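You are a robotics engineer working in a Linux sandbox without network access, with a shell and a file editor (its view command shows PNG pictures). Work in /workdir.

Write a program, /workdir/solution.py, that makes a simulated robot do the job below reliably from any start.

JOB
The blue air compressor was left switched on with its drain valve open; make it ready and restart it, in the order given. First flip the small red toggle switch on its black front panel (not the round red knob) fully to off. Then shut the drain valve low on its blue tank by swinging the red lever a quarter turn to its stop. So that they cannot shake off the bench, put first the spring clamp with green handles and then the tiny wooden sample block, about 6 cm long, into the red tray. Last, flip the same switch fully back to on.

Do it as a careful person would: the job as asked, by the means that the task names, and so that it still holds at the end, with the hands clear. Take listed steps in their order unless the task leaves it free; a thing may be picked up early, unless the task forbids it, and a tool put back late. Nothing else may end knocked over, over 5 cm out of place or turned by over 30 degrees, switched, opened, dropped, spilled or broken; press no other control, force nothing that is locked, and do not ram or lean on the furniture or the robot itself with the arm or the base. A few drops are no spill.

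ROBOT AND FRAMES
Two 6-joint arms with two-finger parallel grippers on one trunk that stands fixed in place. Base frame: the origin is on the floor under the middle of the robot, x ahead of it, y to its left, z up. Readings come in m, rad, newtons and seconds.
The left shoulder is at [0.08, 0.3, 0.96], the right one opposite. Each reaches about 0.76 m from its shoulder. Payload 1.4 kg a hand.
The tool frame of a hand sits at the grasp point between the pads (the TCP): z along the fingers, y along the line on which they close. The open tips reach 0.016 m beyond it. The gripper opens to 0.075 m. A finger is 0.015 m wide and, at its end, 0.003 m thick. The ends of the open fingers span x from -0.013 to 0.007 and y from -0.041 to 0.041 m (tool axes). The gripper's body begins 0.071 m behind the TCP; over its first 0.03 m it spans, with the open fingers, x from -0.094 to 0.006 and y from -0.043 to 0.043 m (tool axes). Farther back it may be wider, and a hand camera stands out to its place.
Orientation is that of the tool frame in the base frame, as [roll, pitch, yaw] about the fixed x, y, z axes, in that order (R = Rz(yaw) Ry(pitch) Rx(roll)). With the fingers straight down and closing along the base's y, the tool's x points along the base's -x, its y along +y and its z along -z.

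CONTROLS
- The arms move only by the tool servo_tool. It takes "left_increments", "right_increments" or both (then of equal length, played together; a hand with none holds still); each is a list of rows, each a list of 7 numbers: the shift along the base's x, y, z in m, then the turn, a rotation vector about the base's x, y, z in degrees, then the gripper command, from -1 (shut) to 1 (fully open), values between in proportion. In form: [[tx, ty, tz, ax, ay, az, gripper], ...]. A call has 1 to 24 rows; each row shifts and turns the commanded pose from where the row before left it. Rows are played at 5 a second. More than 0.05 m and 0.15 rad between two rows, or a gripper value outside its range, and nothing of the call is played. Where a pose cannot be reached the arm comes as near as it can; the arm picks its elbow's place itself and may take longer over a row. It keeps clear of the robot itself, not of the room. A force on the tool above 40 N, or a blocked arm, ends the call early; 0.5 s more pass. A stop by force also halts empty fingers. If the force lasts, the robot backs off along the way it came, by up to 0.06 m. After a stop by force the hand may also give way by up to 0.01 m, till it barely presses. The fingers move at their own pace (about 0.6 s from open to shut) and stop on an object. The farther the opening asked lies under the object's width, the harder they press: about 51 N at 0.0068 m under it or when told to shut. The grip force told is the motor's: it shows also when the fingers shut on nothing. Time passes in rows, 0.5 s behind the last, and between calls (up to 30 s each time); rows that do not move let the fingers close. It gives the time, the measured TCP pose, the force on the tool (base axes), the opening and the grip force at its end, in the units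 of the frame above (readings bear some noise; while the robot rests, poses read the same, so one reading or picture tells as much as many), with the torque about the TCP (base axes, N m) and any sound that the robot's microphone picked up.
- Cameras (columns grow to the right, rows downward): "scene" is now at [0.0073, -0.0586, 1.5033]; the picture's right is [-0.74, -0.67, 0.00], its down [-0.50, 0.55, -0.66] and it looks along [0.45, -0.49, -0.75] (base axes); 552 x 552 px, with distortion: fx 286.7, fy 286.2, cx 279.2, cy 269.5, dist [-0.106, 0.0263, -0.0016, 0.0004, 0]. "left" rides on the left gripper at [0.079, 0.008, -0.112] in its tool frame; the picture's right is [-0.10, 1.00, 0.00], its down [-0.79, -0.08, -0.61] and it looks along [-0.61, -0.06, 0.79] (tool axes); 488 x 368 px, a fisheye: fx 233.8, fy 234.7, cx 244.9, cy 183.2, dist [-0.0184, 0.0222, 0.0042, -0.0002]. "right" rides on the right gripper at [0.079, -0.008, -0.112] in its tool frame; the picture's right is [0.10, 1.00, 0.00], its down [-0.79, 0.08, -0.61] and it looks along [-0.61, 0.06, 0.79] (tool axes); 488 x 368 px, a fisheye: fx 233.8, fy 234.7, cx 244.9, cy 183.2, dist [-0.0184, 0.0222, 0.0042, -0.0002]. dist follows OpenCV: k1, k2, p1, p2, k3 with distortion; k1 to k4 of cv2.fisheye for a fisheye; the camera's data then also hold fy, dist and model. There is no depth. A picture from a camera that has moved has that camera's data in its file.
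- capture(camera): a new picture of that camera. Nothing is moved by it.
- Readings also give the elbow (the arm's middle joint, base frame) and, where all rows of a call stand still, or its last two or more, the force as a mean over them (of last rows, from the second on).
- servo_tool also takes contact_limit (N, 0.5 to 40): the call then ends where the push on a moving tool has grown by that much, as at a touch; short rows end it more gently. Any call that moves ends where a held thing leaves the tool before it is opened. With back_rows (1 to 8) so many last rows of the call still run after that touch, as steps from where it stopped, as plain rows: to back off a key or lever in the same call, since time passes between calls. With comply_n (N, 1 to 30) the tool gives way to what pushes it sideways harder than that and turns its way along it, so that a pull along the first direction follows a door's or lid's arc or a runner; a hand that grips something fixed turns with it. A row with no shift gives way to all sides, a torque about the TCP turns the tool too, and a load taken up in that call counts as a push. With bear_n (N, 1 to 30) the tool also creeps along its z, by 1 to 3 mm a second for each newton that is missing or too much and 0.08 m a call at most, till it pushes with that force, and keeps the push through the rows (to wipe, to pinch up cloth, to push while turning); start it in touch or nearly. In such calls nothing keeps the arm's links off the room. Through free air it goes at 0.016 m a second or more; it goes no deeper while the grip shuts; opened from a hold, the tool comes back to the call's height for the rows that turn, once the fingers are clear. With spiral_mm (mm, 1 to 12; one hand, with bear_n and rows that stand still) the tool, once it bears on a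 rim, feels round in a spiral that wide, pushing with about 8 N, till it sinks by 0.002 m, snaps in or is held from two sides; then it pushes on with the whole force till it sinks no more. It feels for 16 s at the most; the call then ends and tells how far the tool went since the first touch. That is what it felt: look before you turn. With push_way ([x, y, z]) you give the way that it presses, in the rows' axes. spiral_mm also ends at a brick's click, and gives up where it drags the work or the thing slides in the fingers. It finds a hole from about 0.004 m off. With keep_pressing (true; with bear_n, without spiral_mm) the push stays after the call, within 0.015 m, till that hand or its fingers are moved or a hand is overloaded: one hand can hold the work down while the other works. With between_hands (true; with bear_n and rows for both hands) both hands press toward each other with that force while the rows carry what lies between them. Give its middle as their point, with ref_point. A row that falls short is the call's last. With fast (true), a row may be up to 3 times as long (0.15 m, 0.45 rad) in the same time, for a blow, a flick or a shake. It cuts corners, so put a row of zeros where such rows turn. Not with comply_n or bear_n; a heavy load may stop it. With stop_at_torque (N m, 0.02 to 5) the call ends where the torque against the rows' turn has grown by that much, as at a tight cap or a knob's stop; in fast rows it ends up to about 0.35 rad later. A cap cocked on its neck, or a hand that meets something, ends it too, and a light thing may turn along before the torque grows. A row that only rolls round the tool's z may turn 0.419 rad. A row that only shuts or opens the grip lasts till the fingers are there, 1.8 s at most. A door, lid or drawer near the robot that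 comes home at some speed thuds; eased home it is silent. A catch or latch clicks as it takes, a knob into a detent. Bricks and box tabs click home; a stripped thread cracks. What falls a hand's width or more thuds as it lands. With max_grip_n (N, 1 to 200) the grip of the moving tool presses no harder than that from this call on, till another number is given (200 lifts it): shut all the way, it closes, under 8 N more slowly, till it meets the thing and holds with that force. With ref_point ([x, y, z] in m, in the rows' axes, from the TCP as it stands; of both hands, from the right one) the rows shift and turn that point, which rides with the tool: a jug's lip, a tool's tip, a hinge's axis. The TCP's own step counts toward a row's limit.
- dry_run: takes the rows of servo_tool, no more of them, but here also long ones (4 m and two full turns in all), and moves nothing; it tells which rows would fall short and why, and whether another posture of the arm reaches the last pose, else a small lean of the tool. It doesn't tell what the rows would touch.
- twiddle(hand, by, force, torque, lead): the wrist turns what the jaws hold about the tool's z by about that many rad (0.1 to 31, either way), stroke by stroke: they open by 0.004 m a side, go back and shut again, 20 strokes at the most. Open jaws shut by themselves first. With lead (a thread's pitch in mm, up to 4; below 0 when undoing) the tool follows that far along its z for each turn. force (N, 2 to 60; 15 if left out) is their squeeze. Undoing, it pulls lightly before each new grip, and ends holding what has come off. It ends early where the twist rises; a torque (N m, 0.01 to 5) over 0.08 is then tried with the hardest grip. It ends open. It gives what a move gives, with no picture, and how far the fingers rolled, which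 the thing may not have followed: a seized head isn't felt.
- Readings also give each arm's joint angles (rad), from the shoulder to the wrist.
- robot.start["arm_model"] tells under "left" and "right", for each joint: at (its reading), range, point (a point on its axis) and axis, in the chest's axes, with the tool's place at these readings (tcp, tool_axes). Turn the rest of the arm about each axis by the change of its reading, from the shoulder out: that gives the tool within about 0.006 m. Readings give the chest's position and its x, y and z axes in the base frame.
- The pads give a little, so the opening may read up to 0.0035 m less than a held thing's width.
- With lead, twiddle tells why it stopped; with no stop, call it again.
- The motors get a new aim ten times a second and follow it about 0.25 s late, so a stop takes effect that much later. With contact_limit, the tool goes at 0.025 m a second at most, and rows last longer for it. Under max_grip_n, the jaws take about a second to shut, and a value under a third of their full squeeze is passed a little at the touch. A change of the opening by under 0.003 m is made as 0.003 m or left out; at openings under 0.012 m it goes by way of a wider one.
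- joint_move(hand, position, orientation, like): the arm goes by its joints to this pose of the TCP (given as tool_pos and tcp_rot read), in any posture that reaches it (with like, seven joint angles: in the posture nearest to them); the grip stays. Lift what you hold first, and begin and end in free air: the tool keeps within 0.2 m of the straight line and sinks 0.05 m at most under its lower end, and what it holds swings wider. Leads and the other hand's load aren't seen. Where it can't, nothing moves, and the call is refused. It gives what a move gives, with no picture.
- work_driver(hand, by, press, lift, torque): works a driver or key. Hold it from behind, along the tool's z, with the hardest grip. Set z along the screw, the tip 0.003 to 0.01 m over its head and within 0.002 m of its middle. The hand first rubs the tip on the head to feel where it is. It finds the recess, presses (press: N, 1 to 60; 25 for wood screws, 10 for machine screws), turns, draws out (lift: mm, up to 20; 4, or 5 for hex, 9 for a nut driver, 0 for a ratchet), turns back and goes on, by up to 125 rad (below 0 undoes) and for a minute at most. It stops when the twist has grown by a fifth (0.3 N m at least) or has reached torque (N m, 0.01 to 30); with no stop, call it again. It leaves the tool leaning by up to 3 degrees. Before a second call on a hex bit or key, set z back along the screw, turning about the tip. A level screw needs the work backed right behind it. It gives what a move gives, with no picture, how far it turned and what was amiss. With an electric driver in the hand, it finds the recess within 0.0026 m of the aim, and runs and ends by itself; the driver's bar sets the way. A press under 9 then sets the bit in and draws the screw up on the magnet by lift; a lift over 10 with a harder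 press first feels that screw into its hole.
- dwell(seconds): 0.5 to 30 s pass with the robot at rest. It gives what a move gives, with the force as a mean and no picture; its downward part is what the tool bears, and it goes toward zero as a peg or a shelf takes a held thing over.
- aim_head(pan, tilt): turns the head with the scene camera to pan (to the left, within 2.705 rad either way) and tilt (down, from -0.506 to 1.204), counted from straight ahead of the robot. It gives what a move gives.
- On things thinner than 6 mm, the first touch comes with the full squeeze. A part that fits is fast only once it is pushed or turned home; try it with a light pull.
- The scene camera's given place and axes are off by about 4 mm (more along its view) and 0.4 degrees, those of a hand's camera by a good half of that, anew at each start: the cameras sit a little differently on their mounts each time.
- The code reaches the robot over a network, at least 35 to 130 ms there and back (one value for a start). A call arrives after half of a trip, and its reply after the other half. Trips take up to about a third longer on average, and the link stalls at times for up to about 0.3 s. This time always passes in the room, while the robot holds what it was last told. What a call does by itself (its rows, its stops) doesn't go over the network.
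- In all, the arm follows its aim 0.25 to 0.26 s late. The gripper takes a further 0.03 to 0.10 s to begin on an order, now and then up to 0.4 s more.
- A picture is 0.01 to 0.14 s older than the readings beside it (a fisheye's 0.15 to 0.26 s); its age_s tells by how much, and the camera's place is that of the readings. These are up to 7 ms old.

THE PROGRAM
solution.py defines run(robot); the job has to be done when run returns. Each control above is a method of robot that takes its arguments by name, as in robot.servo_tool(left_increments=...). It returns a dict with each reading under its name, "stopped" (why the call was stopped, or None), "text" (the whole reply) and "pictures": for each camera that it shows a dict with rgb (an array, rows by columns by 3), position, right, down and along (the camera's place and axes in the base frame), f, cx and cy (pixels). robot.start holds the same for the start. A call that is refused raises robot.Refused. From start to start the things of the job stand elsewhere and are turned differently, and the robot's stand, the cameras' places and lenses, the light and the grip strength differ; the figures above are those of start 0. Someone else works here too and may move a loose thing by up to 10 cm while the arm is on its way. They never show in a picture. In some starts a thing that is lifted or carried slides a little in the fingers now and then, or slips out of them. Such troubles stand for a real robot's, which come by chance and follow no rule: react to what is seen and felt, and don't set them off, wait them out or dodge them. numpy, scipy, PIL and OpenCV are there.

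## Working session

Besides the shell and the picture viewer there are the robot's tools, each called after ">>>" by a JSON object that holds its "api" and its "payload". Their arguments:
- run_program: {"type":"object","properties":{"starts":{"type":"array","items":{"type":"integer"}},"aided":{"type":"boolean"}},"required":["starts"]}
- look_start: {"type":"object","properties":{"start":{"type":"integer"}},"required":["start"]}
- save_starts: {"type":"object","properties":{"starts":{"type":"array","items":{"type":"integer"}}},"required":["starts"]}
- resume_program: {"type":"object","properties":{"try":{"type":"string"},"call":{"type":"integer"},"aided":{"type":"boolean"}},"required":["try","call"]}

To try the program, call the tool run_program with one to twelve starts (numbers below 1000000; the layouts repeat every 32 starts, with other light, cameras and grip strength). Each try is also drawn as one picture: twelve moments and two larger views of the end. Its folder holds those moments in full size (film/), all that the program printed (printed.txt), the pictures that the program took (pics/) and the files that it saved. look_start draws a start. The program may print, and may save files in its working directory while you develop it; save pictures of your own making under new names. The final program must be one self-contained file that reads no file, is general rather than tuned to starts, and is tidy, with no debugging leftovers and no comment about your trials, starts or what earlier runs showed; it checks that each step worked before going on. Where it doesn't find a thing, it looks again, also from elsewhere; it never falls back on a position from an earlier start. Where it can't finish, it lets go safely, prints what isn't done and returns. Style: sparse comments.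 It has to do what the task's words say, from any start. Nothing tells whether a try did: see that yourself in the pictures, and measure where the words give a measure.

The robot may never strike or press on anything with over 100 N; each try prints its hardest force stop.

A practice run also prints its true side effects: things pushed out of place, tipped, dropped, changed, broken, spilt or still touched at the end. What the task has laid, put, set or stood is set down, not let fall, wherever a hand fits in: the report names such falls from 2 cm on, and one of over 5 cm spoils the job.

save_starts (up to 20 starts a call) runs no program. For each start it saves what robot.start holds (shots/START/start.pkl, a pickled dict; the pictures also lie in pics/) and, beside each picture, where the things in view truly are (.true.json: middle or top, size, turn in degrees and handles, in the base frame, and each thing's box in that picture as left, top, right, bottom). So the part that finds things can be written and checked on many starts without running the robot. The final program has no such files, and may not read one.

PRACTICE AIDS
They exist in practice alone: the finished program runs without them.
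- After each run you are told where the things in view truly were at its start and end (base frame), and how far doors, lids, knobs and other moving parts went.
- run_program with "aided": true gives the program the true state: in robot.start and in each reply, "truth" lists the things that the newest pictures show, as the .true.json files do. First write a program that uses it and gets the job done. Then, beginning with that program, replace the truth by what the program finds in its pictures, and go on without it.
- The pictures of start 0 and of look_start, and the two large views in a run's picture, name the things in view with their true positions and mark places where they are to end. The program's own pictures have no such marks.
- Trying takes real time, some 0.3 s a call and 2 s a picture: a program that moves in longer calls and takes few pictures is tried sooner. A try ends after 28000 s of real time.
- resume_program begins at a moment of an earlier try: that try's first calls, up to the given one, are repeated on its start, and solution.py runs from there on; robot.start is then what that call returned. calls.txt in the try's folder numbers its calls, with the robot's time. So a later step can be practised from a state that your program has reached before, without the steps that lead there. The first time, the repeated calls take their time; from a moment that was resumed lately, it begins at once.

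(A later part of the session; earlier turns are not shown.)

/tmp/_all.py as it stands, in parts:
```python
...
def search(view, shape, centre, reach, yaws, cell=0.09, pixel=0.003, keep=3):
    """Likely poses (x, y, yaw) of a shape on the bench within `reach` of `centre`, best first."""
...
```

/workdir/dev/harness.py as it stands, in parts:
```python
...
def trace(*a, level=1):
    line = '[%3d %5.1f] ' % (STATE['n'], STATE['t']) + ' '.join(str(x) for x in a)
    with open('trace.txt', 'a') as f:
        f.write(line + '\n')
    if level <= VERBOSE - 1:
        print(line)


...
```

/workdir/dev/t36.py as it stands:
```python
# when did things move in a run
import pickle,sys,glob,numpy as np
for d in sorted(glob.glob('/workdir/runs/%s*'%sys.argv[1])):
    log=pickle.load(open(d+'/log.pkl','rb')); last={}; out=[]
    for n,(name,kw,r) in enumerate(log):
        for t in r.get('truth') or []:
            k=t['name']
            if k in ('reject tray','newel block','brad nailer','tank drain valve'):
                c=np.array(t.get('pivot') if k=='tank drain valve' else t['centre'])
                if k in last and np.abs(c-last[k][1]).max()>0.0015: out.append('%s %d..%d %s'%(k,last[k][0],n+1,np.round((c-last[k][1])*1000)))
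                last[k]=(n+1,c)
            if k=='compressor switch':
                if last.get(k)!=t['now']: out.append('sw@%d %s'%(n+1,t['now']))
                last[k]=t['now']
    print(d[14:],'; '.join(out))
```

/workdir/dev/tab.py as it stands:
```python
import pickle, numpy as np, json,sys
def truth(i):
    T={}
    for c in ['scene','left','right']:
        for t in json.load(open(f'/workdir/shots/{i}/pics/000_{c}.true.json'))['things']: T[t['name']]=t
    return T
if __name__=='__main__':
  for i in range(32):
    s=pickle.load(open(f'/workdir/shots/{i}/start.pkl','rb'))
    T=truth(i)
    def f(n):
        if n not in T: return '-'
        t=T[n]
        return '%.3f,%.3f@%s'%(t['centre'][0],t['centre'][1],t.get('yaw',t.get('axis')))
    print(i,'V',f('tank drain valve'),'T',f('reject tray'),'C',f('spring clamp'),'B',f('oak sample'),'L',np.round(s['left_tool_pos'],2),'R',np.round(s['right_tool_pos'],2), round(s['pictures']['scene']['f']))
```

```bash
cd /workdir; cat dev/tr.sh; ls runs | tail -12; echo; dev/tr.sh 027_start42 | tail -40
```

```text
#!/bin/bash
# tr.sh run [from to]: short trace
f=$(ls -d /workdir/runs/$1* | head -1)/trace.txt
if [ -n "$2" ]; then awk -F'[][ ]+' -v a=$2 -v b=$3 '$2>=a && $2<=b' $f | grep -v capture | cut -c1-175
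else grep -v ' go \|capture\|travel\|twist' $f | sed 's/ \[ *-\?[0-9]*\.\( \+-\?[0-9]*\.\)\{5\}\] dp/ dp/' | cut -c1-150; fi
024_start56
024_start59
025_start45
026_start56
027_start38
027_start42
027_start45
027_start56
027_start58
027_start62
027_start77
027_start87

[ 51  86.1] panel right dp [  4.   3. -17.] angles [24.1 35.5] true 23.9 37.8 [1.  1.  0.9 1.  0.9 0.8 0.6] [1. 1.]
[ 55  91.2] pinched 0.0151 force [-6.2  1.   0.7]
[ 65 101.2] panel right dp [  2.   1. -17.] angles [26.1 -1.8] true 23.9 -0.0 [1.  1.  1.  0.8 1.  0.9 0.6] [1. 1.]
[ 70 110.8] spot tray [0.98 0.   0.   0.  ] off 6 -8 -0
[ 70 110.8] spot timber [0. 0. 0. 0.] 
[ 70 110.8] spot block [1.   0.97 0.97 0.95] off 6 -8 -2
[ 70 110.8] spot clamp [0.87 0.87 0.   0.  ] off 10 -9 1
[ 70 110.8] carry clamp right cost 2.79 pick 0.22 lay 2.57 (best 1.47) lean -8 tilt 0 width 0.041  
[ 73 134.7] look clamp right 1.04 []  marks 0 dp [-2. -1.  1.] change [-2.  4. -0.] off 8 -5 0
[ 73 134.7] spot timber [0. 0. 0. 0.] 
[ 76 138.6] look clamp right 1.00 []  marks 0 dp [1. 0. 0.] change [-4.  1.  0.] off 4 -4 1
[ 76 138.6] spot timber [0. 0. 0. 0.] 
[ 81 145.2] gripped clamp 0.0419 [ 1.  0. -0.] [-2.4 -0.1  0.3]
[ 82 147.2] lifted clamp 0.0419
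[ 82 147.2] berth [ 0.005 -0.016  3.142] 2.74
[ 86 159.2] look tray right 1.10 []  marks 0 dp [ 0.  2. -4.] change [-2. -2.  0.] off 4 -10 0
[ 86 159.2] spot timber [0. 0. 0. 0.] 
[ 86 159.2] berth [ 0.011 -0.011  3.142] 2.71
[ 94 176.0] down 0.0419 [ 2. -1.  4.] [-0.3  0.5  2.5]
[ 99 181.7] look clamp right 0.89 []  marks 6 dp [ 0.  2. -5.] change [10. -3. -2.] off 4 -10 -1
[ 99 181.7] spot timber [0. 0. 0. 0.] 
[103 195.5] spot tray [0.98 0.   0.   0.  ] off 7 -7 -0
[103 195.5] spot timber [0.69 0.   0.   0.  ] off 13 -6 1
[103 195.5] spot clamp [0. 0. 0. 0.] 
[103 195.5] spot block [1.   0.97 0.97 0.95] off 6 -8 -2
[103 195.5] carry block right cost 3.03 pick 1.31 lay 1.71 (best 0.00) lean -24 tilt 0 width 0.029  
[106 230.0] look block right 1.15 []  marks 5 dp [ -1.   4. -11.] change [-11.  -1.   1.] off -5 -9 -1
[106 230.0] spot timber [0. 0. 0. 0.] 
[110 239.0] look block right 0.99 []  marks 6 dp [ 14.   1. -11.] change [ 6. -4.  2.] off 1 -13 1
[110 239.0] spot timber [0. 0. 0. 0.] 
[117 248.0] gripped block 0.0292 [ 0. -0.  0.] [-1.   0.6  3.2]
[118 249.8] lifted block 0.0292
[118 249.8] berth [-0.074 -0.021  6.021] 1.77
[122 257.8] look tray right 1.15 []  marks 0 dp [10.  4. -7.] change [ 3. -4.  0.] off 10 -11 0
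[122 257.8] spot timber [0. 0. 0. 0.] 
[124 260.9] look clamp NOT SEEN 0.33
[124 260.9] berth [-0.074 -0.022  6.021] 1.80
[128 267.2] down 0.029 [ 0. -1.  3.] [-5.9  5.7  0.3]
[133 272.1] look block right 1.13 []  marks 6 dp [11.  4. -7.] change [ 3. -8.  0.] off 12 -9 1
[133 272.1] spot timber [0. 0. 0. 0.] 
```

```bash
cd /workdir; dev/tr.sh 027_start62 | head -70
```

```text
[ 11  22.9] spot tray [0.99 0.   0.   0.  ] off 3 2 -1
[ 11  22.9] spot timber [0.94 0.94 0.   0.  ] off 5 5 1
[ 11  22.9] spot clamp [0.96 0.96 0.   0.  ] off 1 5 -1
[ 11  22.9] spot block [1.   1.   0.97 0.  ] off 3 -0 1
[ 11  22.9] stroke switch left from 24: cost 1.02 ypr [  0.   2. -90.] sw 0 lead 22 turn 17 open 0.037 gaps [ 2. 33. 62.]
[ 15  45.8] panel left dp [3. 6. 7.] angles [28.9 87.2] true 23.9 90.0 [1.  1.  1.  1.  1.  0.6 0.6] [1. 1.]
[ 18  48.2] panel left dp [2. 5. 8.] angles [29.3 88.5] true 23.9 90.0 [1.  1.  0.9 1.  0.  0.7 0.6] [1. 1.]
[ 23  55.0] pinched 0.0068 force [-11.8   4.    0.4]
[ 28  59.8]    ! servo_tool {'heard': 'click'} None
[ 30  62.5] pressed [ 1. 38. 23. 90.  2. 14.] [-3.2  1.9  4.2]
[ 35  68.4] panel left dp [3. 7. 7.] angles [-27.8  87.5] true -24.0 90.0 [1.  1.  1.  1.  0.  0.6 0.7] [1. 1.]
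[ 35  68.4] stroke valve left from 88: cost 5.42 ypr [ -20.    8. -100.] sw 0 lead 81 turn 40 open 0.071 gaps [ 4.  5. 22.]
[ 38  73.5] panel left dp [3. 4. 6.] angles [-24.4  88.8] true -24.0 90.0 [0.9 1.  0.9 0.7 1.  0.8 0.6] [1. 1.]
[ 41  75.9] panel left dp [3. 5. 6.] angles [-28.9  89.8] true -24.0 90.0 [1.  1.  0.9 0.6 0.9 0.8 0.5] [1. 1.]
[ 45  81.3] pinched 0.0526 force [-4.6  2.   1.4]
[ 58  97.0] panel left dp [2. 3. 6.] angles [-26.7  53.2] true -24.0 52.7 [1.  1.  0.9 0.8 1.  0.8 0.6] [1. 1.]
[ 58  97.0] stroke valve left from 53: cost 4.01 ypr [-25.   8. -94.] sw 0 lead 53 turn 29 open 0.071 gaps [ 4.  6. 27.]
[ 61 102.4] panel left dp [3. 2. 7.] angles [-27.  51.] true -24.0 52.7 [1.  1.  0.9 0.8 0.9 0.8 0.5] [1. 1.]
[ 67 107.9] panel left dp [3. 4. 5.] angles [-27.   51.3] true -24.0 52.7 [1.  1.  0.9 0.5 0.8 0.8 0.5] [1. 1.]
[ 73 115.7] pinched 0.0162 force [-5.3  2.4 -0.4]
[ 84 127.9] panel left dp [2. 2. 6.] angles [-27.5  -2. ] true -24.0 -0.0 [1.  1.  0.9 0.7 0.9 0.8 0.4] [1.  0.8]
[ 89 137.6] spot tray [0.99 0.   0.   0.  ] off 3 1 -1
[ 89 137.6] spot block [1.   1.   0.97 0.  ] off 3 -0 1
[ 89 137.6] spot clamp [0.96 0.96 0.   0.  ] off 1 5 -1
[ 89 137.6] carry clamp left cost 4.64 pick 0.38 lay inf (best 1.17) lean -24 tilt 0 width 0.041  RELAY
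[ 92 156.7] look clamp left 1.05 []  marks 6 dp [6. 3. 5.] change [ 3. -1. -0.] off 4 4 -1
[ 95 160.2] look clamp left 0.92 []  marks 6 dp [ 9. -3. -1.] change [-4. -2.  0.] off 0 3 -1
[ 99 165.2] gripped clamp 0.0428 [-1.  1.  0.] [-0.2  0.3 -0.4]
[100 167.0] lifted clamp 0.0428
[109 180.1] down 0.0428 [ 1. -0. -1.] [-1.5  0.6 -0.3]
[114 185.7] look clamp left 1.01 []  marks 6 dp [ 3. -2.  3.] change [2. 3. 2.] off 0 -2 -1
[114 185.7] carry clamp right cost 2.34 pick 1.09 lay 1.24 (best 1.17) lean -24 tilt 11 width 0.041  
[118 203.4] look clamp right 1.04 []  marks 6 dp [2. 1. 3.] change [2. 3. 0.] off 3 2 -0
[122 208.3] look clamp right 0.93 []  marks 5 dp [12.  7. -5.] change [-1. -2.  0.] off 2 -1 -0
[130 222.8] gripped clamp 0.0436 [ 0.  1. -0.] [2.2 2.  1.9]
[131 224.6] lifted clamp 0.0436
[131 224.6] berth [0.022 0.003 3.665] 1.24
[134 233.4] look tray right 1.11 []  marks 5 dp [ 2.  2. -0.] change [3. 2. 1.] off 6 4 0
[134 233.4] berth [0.022 0.003 3.665] 1.24
[138 243.1] down 0.0432 [1. 1. 6.] [-2.1  0.   0.8]
[143 248.7] look clamp NOT SEEN 0.60
[143 248.7] lookout right 0.95 [ 0.61  0.81  0.49  1.4   0.56 -1.07]
[146 264.3] look clamp right 0.75 []  marks 6 dp [8. 5. 1.] change [16. -6. -2.] off 11 1 0
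[150 286.9] spot tray [0.99 0.   0.   0.  ] off 3 2 -1
[150 286.9] spot clamp [0. 0. 0. 0.] 
[150 286.9] spot block [1.   1.   0.97 0.  ] off 3 -0 1
[150 286.9] carry block right cost 0.87 pick 0.86 lay 0.00 (best 0.00) lean -16 tilt 0 width 0.029  
[153 322.9] look block right 1.11 []  marks 6 dp [5. 3. 2.] change [ 0. -1. -1.] off 3 -1 -0
[157 326.8] look block right 1.12 []  marks 6 dp [6. 5. 1.] change [-0.  0. -0.] off 3 -1 -0
[164 334.9] gripped block 0.0295 [ 0. -0.  3.] [ 1.6  0.5 -0.6]
[165 336.7] lifted block 0.0295
[165 336.7] berth [-0.023 -0.056  4.712] 0.00
[166 339.8]    ! servo_tool {'heard': 'thud, thud, thud', 'stopped in row 9 (right hand)': 'the held thing left the tool; the commanded pose is now th
[166 339.8] STOPPED stopped in row 9 (right hand): the held thing left the tool; the commanded pose is now the measured one
[171 346.5] spot tray [0.99 0.74 0.   0.  ] off 3 2 -1
[171 346.5] spot clamp [0.82 0.   0.   0.  ] off 15 -5 0
[171 346.5] spot block [0. 0. 0. 0.] 
[174 364.6] spot tray [0.98 0.   0.   0.  ] off 3 1 -1
[174 364.6] spot clamp [0. 0. 0. 0.] 
[174 364.6] spot block [0. 0. 0. 0.] 
[177 397.3] spot tray [1.   0.96 0.   0.  ] off 4 2 -1
[177 397.3] spot clamp [0. 0. 0. 0.] 
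[177 397.3] spot block [0.47 0.   0.   0.  ] off 196 298 -78
[177 397.3] lookout left 1.75 [ 0.18  0.91  0.4   0.97 -0.14 -2.04]
[180 432.8] look block NOT SEEN 0.57
[184 442.6] spot tray [0.99 0.83 0.   0.  ] off 3 1 -1
[184 442.6] spot clamp [0.83 0.   0.   0.  ] off 15 -6 1
[184 442.6] spot block [0. 0. 0. 0.] 
[187 457.6] spot tray [0.97 0.   0.   0.  ] off 3 1 -1
[187 457.6] spot clamp [0. 0. 0. 0.] 
```

```bash
cd /workdir; dev/tr.sh 027_start42 0 56; python dev/t36.py 027 2>&1 | grep -A12 start42 | head -40
```

```text
[  2   6.2]   go l 0 [-3.8  2.1  0.8] 0.5 deg moved [ 290. -981.  374. -741.   -1.   -3.] lag [-6.  1. -2. -3. -9. -4.]
[  4  14.7]   go r 0 [ 1.6 -1.3  2.4] 0.7 deg moved [-1572.  -637.   -72.  -635.    15.     7.] lag [-13. -14.   6.   8.  -4.   2.]
[ 10  21.2] spot tray [0.98 0.85 0.   0.  ] off 7 -7 -0
[ 10  21.2] spot timber [0.69 0.69 0.   0.  ] off 13 -6 1
[ 10  21.2] spot timber [0. 0. 0. 0.] 
[ 10  21.2] spot clamp [0.88 0.87 0.   0.  ] off 11 -9 0
[ 10  21.2] spot block [1.   0.98 0.97 0.96] off 6 -8 -2
[ 10  21.2] stroke switch right from 24: cost 1.42 ypr [  0.   2. -90.] sw 0 lead 22 turn 11 open 0.037 gaps [ 4. 31. 90.]
[ 10  21.2]  travel right 3 cost 0.20 margin 0.016
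[ 11  41.7]   go r 0 [-0.8  0.  -2. ] 0.4 deg moved [ 1220.  1042.  -265.  -949.   410. -1551.] lag [  5.  16. -14.  -8.   8.  -8.]
[ 13  42.7] panel right [-4. 16. 17. 63. 16. 51.] dp [ -6.  -2. -31.] angles [-21.4  87.4] true 23.9 90.0 [ 0.7  0.4 -0.   0.4  0.   0.4  0. ] [0.7 0.9]
[ 13  42.7] stroke valve right from 90: cost 4.32 ypr [  -5.   12. -112.] sw 1 lead 69 turn 57 open 0.071 gaps [ 3. 13. 12.]
[ 13  42.7]  travel right 4 cost 0.84 margin 0.000
[ 14  47.4]   go r 0 [-0.4 -0.5  3.1] 1.0 deg moved [  76.  240. -116.  -34.  125. -332.] lag [  6.  13. -12.  16.   8.  -1.]
[ 16  48.5] panel right [ -5.  19. -20.  78. -32.  31.] dp [  5.  -1. -20.] angles [18.7 88.6] true 23.9 90.0 [1.  0.9 0.9 1.  1.  0.5 0.4] [1.  0.9]
[ 17  49.9]   go r 0 [ 0.4  1.1 -2.1] 0.3 deg moved [-21.  10.  52. -32.  16.  17.] lag [-6.  8.  3. 10.  8.  6.]
[ 18  50.9]   go r 1 [-0.6 -0.8 -0.2] 0.3 deg moved [-3. -4. -2.  7.  1.  3.] lag [ -4. -16. -10.  20.   8.   5.]
[ 20  51.9] panel right [ -0.  22. -14.  61. -36.  31.] dp [  6.   2. -22.] angles [22.8 89.5] true 23.9 90.0 [1.  1.  0.9 1.  1.  0.5 0.5] [1. 1.]
[ 21  53.3]   go r 0 [-1.7 -1.8 -3. ] 0.6 deg moved [-8. -9.  8. 19.  5. -3.] lag [ -2. -20.   6.  14.   2.  -4.]
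[ 22  54.3]   go r 1 [ 1.   1.4 -0.4] 0.4 deg moved [  4.  -6.   0.   2. -10.  -1.] lag [  2. -19.   5.  -3.  -1.  -4.]
[ 23  56.1]   go r 0 [0.2 0.4 1.8] 0.3 deg moved [ -30.   86. -142.   46.  -28.   -7.] lag [ -3.  16. -11.  14.   2.  -4.]
[ 24  57.0]   go r 0 [ 0.3 -0.2  1.8] 0.1 deg moved [ 0.  3. -6.  3.  5.  1.] lag [-3. 18. -8. 10.  4. -5.]
[ 25  58.5] pinched 0.0524 force [-1.4  1.6  1.6]
[ 26  59.5]   twist 0.065 width 0.0524 lag [ -4.  -8. -11.  16.  -4.  64.] [-0.8  0.7 -3.4]
[ 27  60.5]   twist 0.068 width 0.0524 lag [ -6. -14.  -2.   9. -11.  65.] [ 4.   0.7 -2.1]
[ 28  61.5]   twist 0.074 width 0.0524 lag [ -6. -12.  -6.   6.  -7.  70.] [-0.2  1.3 -2. ]
[ 29  62.4]   twist 0.077 width 0.0524 lag [ -8. -15.  -4.   5. -11.  71.] [-1.7  1.5 -1.8]
[ 30  63.4]   twist 0.076 width 0.0524 lag [ -8. -12.  -9.   6.  -5.  70.] [-0.1  1.  -2. ]
[ 31  64.4]   twist 0.080 width 0.0524 lag [ -8. -15.  -6.   6.  -4.  75.] [ 0.6  1.1 -0.3]
[ 32  65.4]   twist 0.074 width 0.0524 lag [ -8. -15.  -2.  -0.  -5.  68.] [-0.4  1.5 -0.6]
[ 33  66.3]   twist 0.080 width 0.0524 lag [ -9. -16.  -2.   2.  -5.  75.] [ 0.6  0.7 -0.6]
[ 34  67.3]   twist 0.075 width 0.0524 lag [ -9. -15.   2.  -2.  -4.  70.] [-0.2  0.6 -0.9]
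[ 35  68.3]   twist 0.076 width 0.0524 lag [-10. -18.  10.  -7.  -5.  71.] [ 4.5 -0.8  0.1]
[ 38  72.2]   go r 0 [-1.2 -1.   0.1] 0.6 deg moved [  33. -164.  221.  -45.   34.    9.] lag [  5. -16.   8. -11.   3.   9.]
[ 39  74.7]   go r 0 [-1.1  0.2 -2.2] 0.2 deg moved [  81.   78.  118. -298.  140. -911.] lag [ 6. 13. -2. -0.  8. -1.]
[ 41  75.7] panel right [ -4.  17. -10.  63. -33.  29.] dp [  4.   0. -20.] angles [18.1 37.2] true 23.9 37.8 [1.  1.  0.9 0.9 1.  0.2 0.5] [1. 1.]
[ 41  75.7] stroke valve right from 37: cost 2.80 ypr [ -15.   12. -100.] sw 0 lead 30 turn 34 open 0.072 gaps [ 2. 13. 21.]
[ 41  75.7]  travel right 2 cost 2.74 margin 0.000
[ 42  78.7]   go r 0 [-0.1  0.5 -0.4] 0.3 deg moved [  41.   81. -174.  135.  213.  281.] lag [ 4. 11. -8. 15.  3. 11.]
[ 44  79.7] panel right [ -2.  15.  -8.  59. -29.  26.] dp [  3.   0. -17.] angles [25.5 36.6] true 23.9 37.8 [1.  1.  1.  0.8 1.  0.9 0.6] [1. 1.]
[ 45  81.2]   go r 0 [-0.8  0.2 -2.9] 0.6 deg moved [ -39.   78. -110.   31.  -38.  -10.] lag [ -5.   5.  -6.  14. -10.  -2.]
[ 46  82.1]   go r 1 [ 0.3 -0.2 -3. ] 0.7 deg moved [ -2.  -3.   0.  10. -13.  -1.] lag [ -4. -21.  -5.   5.  -7.  -1.]
[ 47  83.1]   go r 2 [ 0.1 -0.4  3.2] 0.3 deg moved [ 0. -9. -1. -6.  3.  2.] lag [ -3. -16.  -2.  -7.   4.  -2.]
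[ 48  84.1]   go r 3 [ 0.2 -0.6  2.2] 0.5 deg moved [-0.  4. -0. -8.  2. -0.] lag [-3.  9. 10. -3.  3. -2.]
[ 49  85.0]   go r 4 [-1.2 -0.5 -1.9] 0.5 deg moved [-1.  0.  6.  9. -0. -1.] lag [-1. 10.  6.  5.  3. -1.]
[ 51  86.1] panel right [  0.   9.  -6.  72. -38.  29.] dp [  4.   3. -17.] angles [24.1 35.5] true 23.9 37.8 [1.  1.  0.9 1.  0.9 0.8 0.6] [1. 1.]
[ 52  87.5]   go r 0 [-0.2  0.7 -1.5] 0.1 deg moved [ -2.   7.  -1. -23.   7.   0.] lag [ -5.   8. -12.   1.   4.   0.]
[ 53  89.0]   go r 0 [-0.3 -1.4  5.3] 0.7 deg moved [ -39.   75. -139.   44.  -39.  -13.] lag [ -2.  17. -13.  12.  -1.  -3.]
[ 54  90.0]   go r 0 [ 1.6  0.9 -1.1] 0.4 deg moved [ 5. 11. -6. 12.  2.  1.] lag [ 3. 14. -8.  4.  7. -5.]
[ 55  91.2] pinched 0.0151 force [-6.2  1.   0.7]
[ 56  92.1]   twist 0.043 width 0.0149 lag [ -5. -24.   6.  21. -13.  44.] [ 3.7 -0.4 -1.6]
027_start42 sw@13 23.9
027_start45 sw@1 24.0; sw@3 23.9; sw@21 2.4; sw@22 -3.1; sw@23 -8.9; sw@25 -23.8; sw@27 -23.9; sw@29 -24.0; reject tray 59..60 [-2.  1.  0.]; sw@160 0.6; sw@161 6.0; sw@162 11.2; sw@163 11.3; sw@164 24.0
027_start56 sw@1 24.0; sw@3 23.9; sw@21 2.7; sw@22 -2.6; sw@23 -8.9; sw@24 -14.5; sw@25 -14.2; sw@26 -24.0; sw@297 -2.0; sw@298 2.5; sw@299 9.3; sw@300 7.8; sw@301 9.4; sw@302 11.2; sw@303 24.0; sw@305 22.9; sw@307 23.0; sw@309 23.1
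027_start58 sw@1 24.0; sw@3 23.9; sw@24 3.2; sw@25 -2.6; sw@26 -8.6; sw@27 -14.4; sw@29 -24.0; sw@192 -3.1; sw@193 2.2; sw@194 7.9; sw@195 13.6; sw@196 13.5; sw@197 24.0; sw@198 22.6; sw@199 24.0
027_start62 sw@1 24.0; sw@3 23.9; sw@23 2.4; sw@24 -3.3; sw@25 -9.1; sw@26 -14.6; sw@27 -14.5; sw@28 -24.0
027_start77 sw@1 24.0; sw@3 23.9; sw@33 2.0; sw@34 -3.7; sw@35 -9.3; sw@37 -24.0; sw@193 1.1; sw@194 6.5; sw@195 12.3; sw@196 12.6; sw@197 24.0; sw@198 22.2; sw@199 24.0
027_start87 sw@1 24.0; sw@4 23.9; sw@25 2.5; sw@26 -3.8; sw@27 -9.0; sw@28 -14.5; sw@30 -24.0; reject tray 260..261 [ 0. -3.  0.]; sw@281 1.0; sw@282 5.8; sw@283 11.4; sw@284 10.9; sw@285 23.7; sw@286 23.3; sw@287 24.0
```

```bash
cd /workdir; cat /tmp/l.py; python /tmp/l.py 027_start62 right 165 166
```

```text
import pickle,sys,numpy as np
np.set_printoptions(precision=4,suppress=True,linewidth=170)
log=pickle.load(open('/workdir/runs/%s/log.pkl'%sys.argv[1],'rb'))
side=sys.argv[2]
for n in map(int,sys.argv[3:]):
    name,kw,r=log[n-1]; print('---',n,name,{k:v for k,v in kw.items() if 'incr' not in k})
    rows=np.array(kw.get(side+'_increments',[]))
    if len(rows): print(len(rows),'rows sum',rows.sum(0)[:6]); print(rows[:4])
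    print({k[len(side)+1:]:v for k,v in r.items() if k.startswith(side)})
    print([l for l in r['text'].split('\n') if not l.startswith(('left','right','chest','head','t:','truth'))][:6])
--- 165 servo_tool {}
6 rows sum [ -0.0006  -0.0002   0.101    6.7749 -15.1625   0.    ]
[[ 0.0003  0.0001  0.002   0.138  -0.3089  0.     -1.    ]
 [ 0.0019  0.0008  0.0197  1.3274 -2.9707 -0.     -1.    ]
 [ 0.0009  0.0004  0.0198  1.3274 -2.9707  0.     -1.    ]
 [-0.0002 -0.0001  0.0199  1.3274 -2.9707 -0.     -1.    ]]
{'tool_pos': [0.4004, -0.1671, 1.0076], 'tcp_rot': [-2.742, 0.464, -1.806], 'ft_force': [4.4, 1.1, 1.4], 'torque': [0.0, 0.08, 0.06], 'width': 0.0295, 'gripper_force': 51.6, 'joint angles': [0.417, -0.068, 0.0, 1.871, 0.742, 1.48, -0.794], 'elbow': [0.062, -0.299, 1.2231], "joints allow a turn about the tool's z of": [2.967, -1.222]}
[]
--- 166 servo_tool {}
13 rows sum [  0.0894  -0.0279  -0.008   21.9652  16.1973 -60.0794]
[[-0.0012 -0.0027 -0.0024 -0.2163  0.4875 -0.3061 -1.    ]
 [-0.0125 -0.0111  0.0061  2.4438  0.9246 -5.9461 -1.    ]
 [-0.0127 -0.0103  0.0054  2.5327  0.8379 -5.9243 -1.    ]
 [-0.0129 -0.0095  0.0047  2.6186  0.7481 -5.9014 -1.    ]]
{'tool_pos': [0.3824, -0.2059, 1.0366], 'tcp_rot': [-3.042, 0.6, -2.641], 'ft_force': [0.4, 0.2, -0.4], 'torque': [0.03, 0.01, 0.0], 'width': 0.0, 'gripper_force': 40.6, 'joint angles': [0.297, -0.133, 0.0, 1.798, 0.869, 1.553, -0.168], 'elbow': [0.046, -0.3039, 1.2219], "joints allow a turn about the tool's z of": [2.269, -1.92]}
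['heard: thud, thud, thud', 'stopped in row 9 (right hand): the held thing left the tool; the commanded pose is now the measured one']
```

```bash
cd /workdir; ls runs/027_start42 | head -30; cat dev/t33.py; cat dev/harness.py
```

```text
calls.txt
film
film.png
fit_010_block.jpg
fit_010_clamp.jpg
fit_010_timber.jpg
fit_010_tray.jpg
fit_013_panel.jpg
fit_016_panel.jpg
fit_020_panel.jpg
fit_041_panel.jpg
fit_044_panel.jpg
fit_051_panel.jpg
fit_065_panel.jpg
fit_070_block.jpg
fit_070_clamp.jpg
fit_070_tray.jpg
fit_073_clamp.jpg
fit_076_clamp.jpg
fit_086_tray.jpg
fit_099_clamp.jpg
fit_103_block.jpg
fit_103_timber.jpg
fit_103_tray.jpg
fit_106_block.jpg
fit_110_block.jpg
fit_122_tray.jpg
fit_124_miss.jpg
fit_133_block.jpg
log.pkl
# runtime panel fit from a cold prior against a careful fit
from ba4 import *
import ba4
data=load(sys.argv[3]); data=data[int(sys.argv[1])::int(sys.argv[2])]
sig=np.r_[[.012]*3,[.06]*3]; rng=np.random.default_rng(0); out=[]; ims=[]
cache=pickle.load(open('/tmp/panel%s.pkl'%sys.argv[1],'rb')) if os.path.exists('/tmp/panel%s.pkl'%sys.argv[1]) else {}
for e in data:
    sh=at_pose(compressor_shape(*e['ang']),e['T'])
    if e['tag'] not in cache:
        x=align(lambda x:views(e,x),np.zeros(6),sig,sh); cache[e['tag']]=refine(lambda x:(views(e,x),sh),x,np.zeros(6),sig,(20,14,10,8,6,4,3,2,2))
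    x=cache[e['tag']]; good=match(views(e,x),sh); pt=(e['p']+x[:3]-[*e['T'][:2],0])@rot(2,e['T'][2])
    class R: start=start(e['start'])
    w=World(R); a=w.arms[e['side']=='right']; a.read,a.width=e['read'],e['width']
    def look():
        def at(err):
            p,Rr=a.chain.fk(a.read+err); return e['cam'].moved(p+Rr@e['cam'].p,Rr@e['cam'].R)
        return at
    a.look=look; w.poses['compressor']=e['T']+rng.normal(size=3)*[.006,.006,.012]; w.angles=np.array(e['ang'])+rng.normal(size=2)*[0,.15]
    read=w.look_at_panel(a); C=w.poses['compressor']; pe=(a.pose()[0]-[*C[:2],0])@rot(2,C[2])
    d=(pe-pt)*1000; da=(w.angles-e['ang'])/DEG; out.append(np.r_[d,da])
    if np.abs(d).max()>3.5 or not read.all() or abs(da[0])>8 or abs(da[1])>2.5:
        print(e['tag'],np.round(d),np.round(da),read,'%.1f'%(good[0]@good[1])); ims.append(draw(look()(a.error),[at_pose(compressor_shape(*w.angles),C)],1,False))
pickle.dump(cache,open('/tmp/panel%s.pkl'%sys.argv[1],'wb'))
out=np.array(out); print(len(out),'mean',out.mean(0),'sd',out.std(0),'max',np.abs(out).max(0))
if ims: tile(ims[:8],4,'/tmp/a%s.png'%sys.argv[1])


import pickle, time
np.set_printoptions(precision=3, suppress=True, linewidth=170)
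VERBOSE = 1
LIMIT = [420]
STATE = {'truth': {}, 't': 0.0, 'n': 0, 'pic': 0, 'log': []}


def trace(*a, level=1):
    line = '[%3d %5.1f] ' % (STATE['n'], STATE['t']) + ' '.join(str(x) for x in a)
    with open('trace.txt', 'a') as f:
        f.write(line + '\n')
    if level <= VERBOSE - 1:
        print(line)


def true_poses(T):
    o = {}
    if 'tank drain valve' in T:
        v = T['tank drain valve']; yaw = np.arctan2(-v['axis'][1], -v['axis'][0]); o['compressor'] = np.r_[np.array(v['pivot'][:2]) + rot(2, yaw)[:2, :2] @ [0.005, 0.06], yaw]
    for k, n in (('tray', 'reject tray'), ('block', 'oak sample'), ('timber', 'newel block')):
        if n in T: o[k] = np.r_[T[n]['centre'][:2], T[n]['yaw'] * DEG]
    if 'spring clamp' in T:
        t = T['spring clamp']; y = t['yaw'] * DEG; o['clamp'] = np.r_[np.array(t['centre'][:2]) - rot(2, y)[:2, :2] @ [-0.0129, 0.0218], y]
    return o


def versus(name, pose):
    T = true_poses(STATE['truth'])
    if name not in T or pose is None: return np.round(pose, 3) if pose is not None else ''
    d = pose - T[name]
    return 'off %.0f %.0f %.0f' % (d[0] * 1000, d[1] * 1000, wrap(d[2], 2 * np.pi if name == 'clamp' else np.pi) / DEG)


def now(name):
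    return STATE['truth'].get(name, {}).get('now')


def snap(view, shapes, tag):
    im = view.rgb[:, :, ::-1].copy()
    im[view.hidden > 0] = (im[view.hidden > 0] * 0.8 + [30, 0, 30]).astype(np.uint8)
    for sh in shapes:
        o = Outline(view, sh, 3); uv, n = o.drawn(sh, view.project)
        for p in uv[::2]:
            if np.abs(p).max() < 2000: cv2.circle(im, tuple((p * 16).astype(int)), 10, (0, 255, 255), -1, cv2.LINE_AA, 4)
    cv2.imwrite('fit_%03d_%s.jpg' % (STATE['n'], tag), im, [cv2.IMWRITE_JPEG_QUALITY, 92])


class Spy:
    def __init__(self, robot):
        self._r, self.start, self.Refused = robot, robot.start, robot.Refused
        self._see(robot.start)

    def _see(self, r):
        for t in r.get('truth') or []: STATE['truth'][t['name']] = t
        STATE['t'] = r.get('t', STATE['t'])

    def __getattr__(self, name):
        f = getattr(self._r, name)
        def call(**kw):
            if STATE['n'] > LIMIT[0]: raise SystemExit('dev call limit')
            r = f(**kw); STATE['n'] += 1; self._see(r)
            extra = {k: v for k, v in r.items() if not (k.startswith(('left', 'right', 'chest', 'head')) or k in ('t', 'text', 'truth', 'pictures', 'stopped', 'stops so far'))}
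            if extra or r.get('stopped'): trace('   !', name, extra, r.get('stopped'), level=2)
            if name == 'capture': STATE['pic'] = r
            if name == 'dwell': STATE['dwell'] = r
            STATE['log'].append((name, {k: v for k, v in kw.items()}, {k: v for k, v in r.items() if k != 'pictures'}))
            return r
        return call


def spied(run):
    def go(robot):
        try:
            run(Spy(robot))
        finally:
            pickle.dump(STATE['log'], open('log.pkl', 'wb'))
    return go


_look_down = World.look_down


def _recorded(self, arm, forms, near, *a):
    state = dict(poses=dict(self.poses), side=arm.side, error=arm.error.copy(), load=list(arm.load), name=forms[0].name, near=near.copy(), edge=self.edge, angles=self.angles.copy(), forms={k: (v.level() is CLAMP_ON_EDGE, v.tip) for k, v in self.forms.items()}, camera=(arm.camera.p, arm.camera.R))
    out = _look_down(self, arm, forms, near, *a)
    state.update(pic={'pictures': STATE['pic']['pictures']}, dwell={k: v for k, v in STATE['dwell'].items() if k != 'pictures'}, true=true_poses(STATE['truth']), clamp=STATE['truth'].get('spring clamp'))
    pickle.dump(state, open('look_%03d.pkl' % STATE['n'], 'wb'))
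    return out


World.look_down = _recorded
```

View /workdir/runs/027_start42/fit_013_panel.jpg

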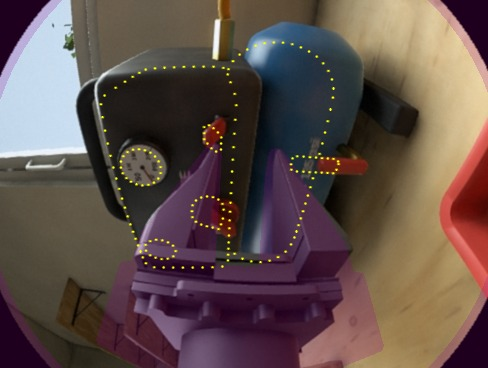

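```bash
cd /workdir; cat > dev/t60.py <<'E'
import glob,re,numpy as np
rows=[]
for f in sorted(glob.glob('/workdir/runs/0[12]*/trace.txt')):
    if f.split('/')[3]<'015': continue
    for l in open(f):
        m=re.search(r'^\[\s*(\d+).*panel (\w+) \[(.*?)\] dp \[(.*?)\] angles \[(.*?)\] true (\S+) (\S+) \[(.*?)\] \[(.*?)\]',l)
        if m:
            v=lambda k:np.array(m.group(k).split(),float)
            rows.append((f.split('/')[3],int(m.group(1)),v(3),v(4),v(5),m.group(6),m.group(7),v(8),v(9)))
print(len(rows))
s=np.array([r[7].sum() for r in rows]); print(np.percentile(s,[0,1,2,5,10,50]))
for r in sorted(rows,key=lambda r:r[7].sum())[:25]: print(r[0],r[1],r[2],r[3],r[4],r[5],r[6],r[7],r[8])
E=np.array([r[2] for r in rows]); print('err sd',np.sqrt((E**2).mean(0)),'max',np.abs(E).max(0))
bad=[r for r in rows if r[6]!='None' and abs(r[4][1]-float(r[6]))>3 or r[5]!='None' and abs(r[4][0]-float(r[5]))>9]
print(len(bad))
for r in bad: print(r[0],r[1],r[4],r[5],r[6],r[7],r[8])
E
python dev/t60.py
```

```text
629
[1.9 4.5 4.7 4.9 5.  5.6]
027_start42 13 [-4. 16. 17. 63. 16. 51.] [ -6.  -2. -31.] [-21.4  87.4] 23.9 90.0 [ 0.7  0.4 -0.   0.4  0.   0.4  0. ] [0.7 0.9]
016_start11 13 [  3.  -5. -11. -22.  -6.  19.] [ 2.  3. 13.] [-6.  75.2] 23.9 90.0 [ 0.3  0.6  0.1  0.4 -0.2  0.3  0.5] [0.9 1. ]
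024_start59 85 [  4.  -5.  -4. -15.  -1.   6.] [0. 4. 7.] [-26.5  46.4] -24.0 47.6 [0.9 1.  0.  0.7 0.  0.3 0.6] [1. 1.]
024_start59 82 [ 4. -6. -5. -9.  1.  8.] [-0.  3.  7.] [-27.4  46.7] -24.0 47.6 [1.  1.  0.  0.7 0.  0.5 0.7] [1. 1.]
023_start2 185 [ 13.   4.  -7.  54. -11.   7.] [  5.   9. -13.] [-24.8   0.3] -24.0 -0.0 [ 1.   1.   1.   0.9  0.  -0.2  0.6] [1. 1.]
016_start24 279 [  28.  -33.   60. -104.    8.   -8.] [-12.  14.  16.] [-25.9   1.1] -24.0 -0.0 [1.  1.  0.9 1.  0.  0.2 0.4] [1. 1.]
016_start5 193 [ -4. -10.  16.  18. -11.  67.] [-3.  0. -8.] [-25.4  -0.1] -24.0 0.0 [ 0.9  1.   1.   1.   0.  -0.   0.6] [1. 1.]
016_start6 62 [  1.  -3.  -2. -13.  18. -15.] [ 0. -3.  7.] [-27.4  52.3] -24.0 54.0 [1.  1.  0.  0.5 0.7 0.8 0.5] [1. 1.]
016_start6 147 [ -4.  -1.  -5. -20.  -8. -20.] [ 0. -1.  9.] [-25.7  -0. ] -24.0 -0.0 [ 1.   1.   1.   1.   0.  -0.1  0.6] [1. 1.]
020_start14 217 [-16. -12.   7. -27. -32.  66.] [-5. -4.  8.] [29.2  0.4] 24.0 -0.0 [1.  1.  1.  1.  0.  0.1 0.6] [1. 1.]
015_start12 152 [  2.  33. -47.  29.  30. -20.] [11.  1. -5.] [-25.2  -1.4] -24.0 -0.0 [ 1.   1.   1.   1.   0.  -0.1  0.8] [1. 1.]
015_start30 181 [ -7. -29.  33. -11. -24. -31.] [-6.  3.  8.] [-21.6  -0.3] -24.0 -0.0 [0.9 1.  1.  1.  0.  0.1 0.7] [1. 1.]
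023_start2 190 [ 10.   7.  -3.  45. -12.  10.] [  5.   7. -14.] [-25.1   0.9] -24.0 -0.0 [1.  1.  1.  0.9 0.  0.4 0.4] [1. 1.]
027_start87 46 [ 12.  -3.   4. -24.  12. -55.] [-3.  7.  7.] [-25.4  90.5] -24.0 90.0 [ 0.9  1.   0.9  1.   0.9 -0.4  0.4] [1. 1.]
015_start1 181 [ -6.  -1. -10.  -4. -37.   1.] [2. 2. 6.] [-21.6  -0.3] -24.0 -0.0 [1.  1.  0.9 1.  0.  0.2 0.7] [1. 1.]
015_start1 204 [ -2.   1.  -6. -16. -38.   1.] [2. 5. 6.] [27.6  0.1] 24.0 -0.0 [1.  1.  1.  1.  0.  0.1 0.7] [1. 1.]
016_start11 226 [-16. -47.  62. -97. -33.   2.] [-12.  -2.  24.] [23.5  0.7] 24.0 -0.0 [1.  1.  0.9 1.  0.  0.2 0.7] [1. 1.]
016_start24 276 [ 30. -43.  69. -97.  13.  -9.] [-15.  11.  16.] [-24.8   0.7] -24.0 -0.0 [1.  1.  1.  1.  0.  0.2 0.6] [1. 1.]
016_start29 264 [ -3.  -8.   0.   6. -37.  -1.] [1. 5. 3.] [-22.9   0.9] -24.0 -0.0 [1.  1.  0.9 1.  0.  0.4 0.5] [1. 1.]
020_start14 200 [-19. -13.  10. -26. -35.  72.] [-6. -6.  7.] [-22.8   0.5] -24.0 -0.0 [1.  1.  1.  1.  0.  0.3 0.5] [1. 1.]
020_start4 157 [  5.  19. -29.  84.  12. -18.] [  6.  -1. -18.] [-21.7   0.2] -24.0 -0.0 [1.  1.  1.  1.  0.  0.1 0.7] [1. 1.]
023_start2 14 [  8.   7.   4.  29. -16.   8.] [  2.   8. -13.] [30.4 88. ] 23.9 90.0 [1.  1.  0.9 1.  0.  0.4 0.5] [1. 1.]
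023_start2 20 [  7.   7.   5.  30. -17.   8.] [  3.   7. -15.] [29.3 87.7] 23.9 90.0 [1.  1.  0.9 0.9 0.  0.6 0.4] [1. 1.]
024_start56 263 [   2.  -57.   91. -103.   -3.   -3.] [-9. -3. 18.] [-23.1   0.7] -24.0 -0.0 [1.  1.  0.9 1.  0.  0.3 0.6] [1. 1.]
024_start59 191 [ 10. -12.  15. -35.  -8.  10.] [-4.  6.  7.] [-23.8   0.7] -24.0 -0.0 [1.  1.  0.9 1.  0.  0.4 0.5] [1. 1.]
err sd [ 8.54874734 13.45468754 16.40310956 42.75641809 17.90857368 37.87587459] max [ 42.  73. 109. 108.  51.  83.]
5
015_start10 30 [-26.4  86.7] -24.0 90.0 [1.  1.  1.  1.  0.  0.7 0.7] [0.9 1. ]
016_start11 13 [-6.  75.2] 23.9 90.0 [ 0.3  0.6  0.1  0.4 -0.2  0.3  0.5] [0.9 1. ]
023_start37 80 [-25.7  -3.2] -24.0 -0.0 [0.7 1.  1.  0.8 1.  0.8 0.5] [1.  0.9]
024_start48 13 [31.5 86.5] 23.9 90.0 [1.  1.  1.  1.  0.  0.7 0.6] [1. 1.]
027_start42 13 [-21.4  87.4] 23.9 90.0 [ 0.7  0.4 -0.   0.4  0.   0.4  0. ] [0.7 0.9]
```

```bash
cd /workdir; ls runs/027_start42/pics | head; cat dev/lib.py; sed -n 1,40p dev/ba4.py; cat dev/ed.py
```

```text
000_left.json
000_left.png
000_right.json
000_right.png
000_scene.json
000_scene.png
009_scene.json
009_scene.png
012_scene.json
012_scene.png
import glob,sys,os,pickle,json,time
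_src=''.join(open(f).read() for f in sorted(glob.glob('/workdir/dev/parts/*.py')))
open('/tmp/_all.py','w').write(_src)
exec(compile(_src,'/tmp/_all.py','exec'))
np.set_printoptions(precision=3,suppress=True,linewidth=170)
sys.path.insert(0,'/workdir/dev')
from tab import truth
def start(i): return pickle.load(open(f'/workdir/shots/{i}/start.pkl','rb'))
def loadpic(path):
    pic=json.load(open(path+'.json')); pic['rgb']=cv2.imread(path+'.png')[:,:,::-1].copy(); return pic
def trace(*a,level=1):
    if level<=VERB: print(*a)
VERB=1
def true_poses(T):
    if isinstance(T,list): T={t['name']:t for t in T}
    o={}
    if 'tank drain valve' in T:
        v=T['tank drain valve']; yaw=np.arctan2(-v['axis'][1],-v['axis'][0]); o['compressor']=np.r_[np.array(v['pivot'][:2])+rot(2,yaw)[:2,:2]@[0.005,0.06],yaw]
    for k,n in (('tray','reject tray'),('block','oak sample'),('timber','newel block')):
        if n in T: o[k]=np.r_[T[n]['centre'][:2],T[n]['yaw']*DEG]
    if 'spring clamp' in T:
        t=T['spring clamp']; y=t['yaw']*DEG; o['clamp']=np.r_[np.array(t['centre'][:2])-rot(2,y)[:2,:2]@[-0.0129,0.0218],y]
    return o
def draw(view,shapes,sc=2,hid=True):
    im=view.rgb[:,:,::-1].copy()
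    if hid: im[view.hidden>0]=(im[view.hidden>0]*0.7+[50,0,50]).astype(np.uint8)
    im=cv2.resize(im,None,fx=sc,fy=sc,interpolation=cv2.INTER_CUBIC)
    for sh in shapes:
        o=Outline(view,sh,3); uv,n=o.drawn(sh,view.project)
        for p in uv:
            if np.abs(p).max()<2000: cv2.circle(im,tuple(((p+.5)*sc*16-8).astype(int)),10,(0,255,255),-1,cv2.LINE_AA,4)
    return im
def tile(ims,cols,path):
    H=max(i.shape[0] for i in ims); W=max(i.shape[1] for i in ims); M=np.zeros(((len(ims)+cols-1)//cols*H,cols*W,3),np.uint8)
    for k,i in enumerate(ims): M[k//cols*H:k//cols*H+i.shape[0],k%cols*W:k%cols*W+i.shape[1]]=i
    cv2.imwrite(path,M)

TRUE={}
def versus(name,pose):
    if name not in TRUE or pose is None: return ''
    d=pose-TRUE[name]; return 'off %.0f %.0f %.0f'%(d[0]*1000,d[1]*1000,wrap(d[2],2*np.pi if name=='clamp' else np.pi)/DEG)
def snap(*a): pass
def now(n): return None
# calibrate the compressor model on the hand pictures of the panel
from t13 import *
lib.VERB=0
P=dict(hx0=.006,hx1=.144,hy=.123,hz0=.155,hz1=.283,tx=.079,tz=.091,tr=.0606,th=.1187,tc=.0525,gx=-.0112,gy=.06,gz=.2402,gr=.0203,kr=.019,kd=-.006,kf=-.02,kw=.002,kl=.0187,
       p0=-.025,p1=-.0035,pw=.0068,pt=.0035,lt=.0039,l0=-.0432,l1=.0048,lw=.0062,vx=-.008,ch=.005)
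names=list(P); g0=np.array(list(P.values()))
def shape(g,sw,lv):
    p=type('p',(),dict(zip(names,g)))
    paddle=box((p.p0,p.p1),(-p.pw,p.pw),(-p.pt,p.pt))@rot(1,sw).T+SWITCH_PIVOT
    lever=box((-p.lt,p.lt),(p.l0,p.l1),(-p.lw,p.lw))@rot(0,-lv).T+[p.vx,-.06,.052]
    knob=np.vstack([ring(0,0,.178,p.kr),ring(p.kd,0,.178,p.kr),box((p.kf,0),(-p.kw,p.kw),(-p.kl,p.kl))@rot(0,45*DEG).T+[0,0,.178]])
    hz,hh=(p.hz0+p.hz1)/2,(p.hz1-p.hz0)/2
    housing=np.array([(x,y,z+hz) for x,c in ((p.hx0,p.ch),(p.hx0+p.ch,0),(p.hx1,0)) for y,z in rounded(p.hy-c,hh-c,0.012-c)])
    tank=np.array([(p.tx+p.tr*np.cos(b)*np.cos(a),s*(p.th+p.tc*np.sin(b)),p.tz+p.tr*np.cos(b)*np.sin(a)) for s in (-1,1) for b in np.linspace(0,1.45,7) for a in np.arange(32)*np.pi/16])
    return [('red',paddle),('red',lever),('red',knob),('bright',ring(p.gx,-p.gy,p.gz,p.gr)),('bright',ring(p.gx,p.gy,p.gz,p.gr)),('black',housing),('blue',tank)]
def load(pattern):
  data=[]
  for d in sorted(glob.glob(pattern)):
    if not os.path.exists(d+'/log.pkl'): continue
    log=pickle.load(open(d+'/log.pkl','rb')); n0=int(d.split('start')[1])
    class R: start=start(n0%32 if n0>71 else n0)
    w=World(R); TT={}
    caps=[n for n,(name,kw,r) in enumerate(log) if name=='capture']; pics=sorted(glob.glob(d+'/pics/*.png'))[3:]
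    for n,f in zip(caps,pics):
        side=log[n][1]['camera']
        for t in log[n][2].get('truth') or []: TT[t['name']]=t
        if not os.path.exists(d+'/fit_%03d_panel.jpg'%(n+1)): continue
        a=w.arms[side=='right']; a.note(log[n-1][2]); pic=loadpic(f[:-4]); v0=View(pic); p,Rr=a.chain.fk(a.read)
        r,g_,b=np.moveaxis(cv2.GaussianBlur(pic['rgb'].astype(np.float32),(0,0),.7),-1,0)
        v0.maps['black']=-np.log(np.maximum(r,b)+15)/.3
        cam=v0.moved(Rr.T@(v0.p-p),Rr.T@v0.R).without(hand_parts(a.width)[:3],4)
        data.append(dict(tag=d[14:]+':%d'%(n+1),cam=cam,p=p,R=Rr,T=true_poses(TT)['compressor'],ang=(np.radians(TT['compressor switch']['now']),np.radians(abs(TT['tank drain valve']['now']))),x=np.zeros(6),read=a.read,chain=a.chain,width=a.width,side=side,start=n0))
  return data
def views(e,x):
    Rt=e['R']@Rotation.from_rotvec(x[3:]).as_matrix(); return e['cam'].moved(e['p']+x[:3]+Rt@e['cam'].p,Rt@e['cam'].R)
if __name__=='__main__':
  data=load('/workdir/runs/01[2-9]*')[::2]; print(len(data))
  sig=np.r_[[.012]*3,[.06]*3]
  for e in data:
    sh=at_pose(shape(g0,*e['ang']),e['T'])
def sub(p,a,b,n=1):
    p='/workdir/dev/parts/'+p+'.py'
    s=open(p).read(); assert s.count(a)==n,(p,a,s.count(a)); open(p,'w').write(s.replace(a,b))
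```

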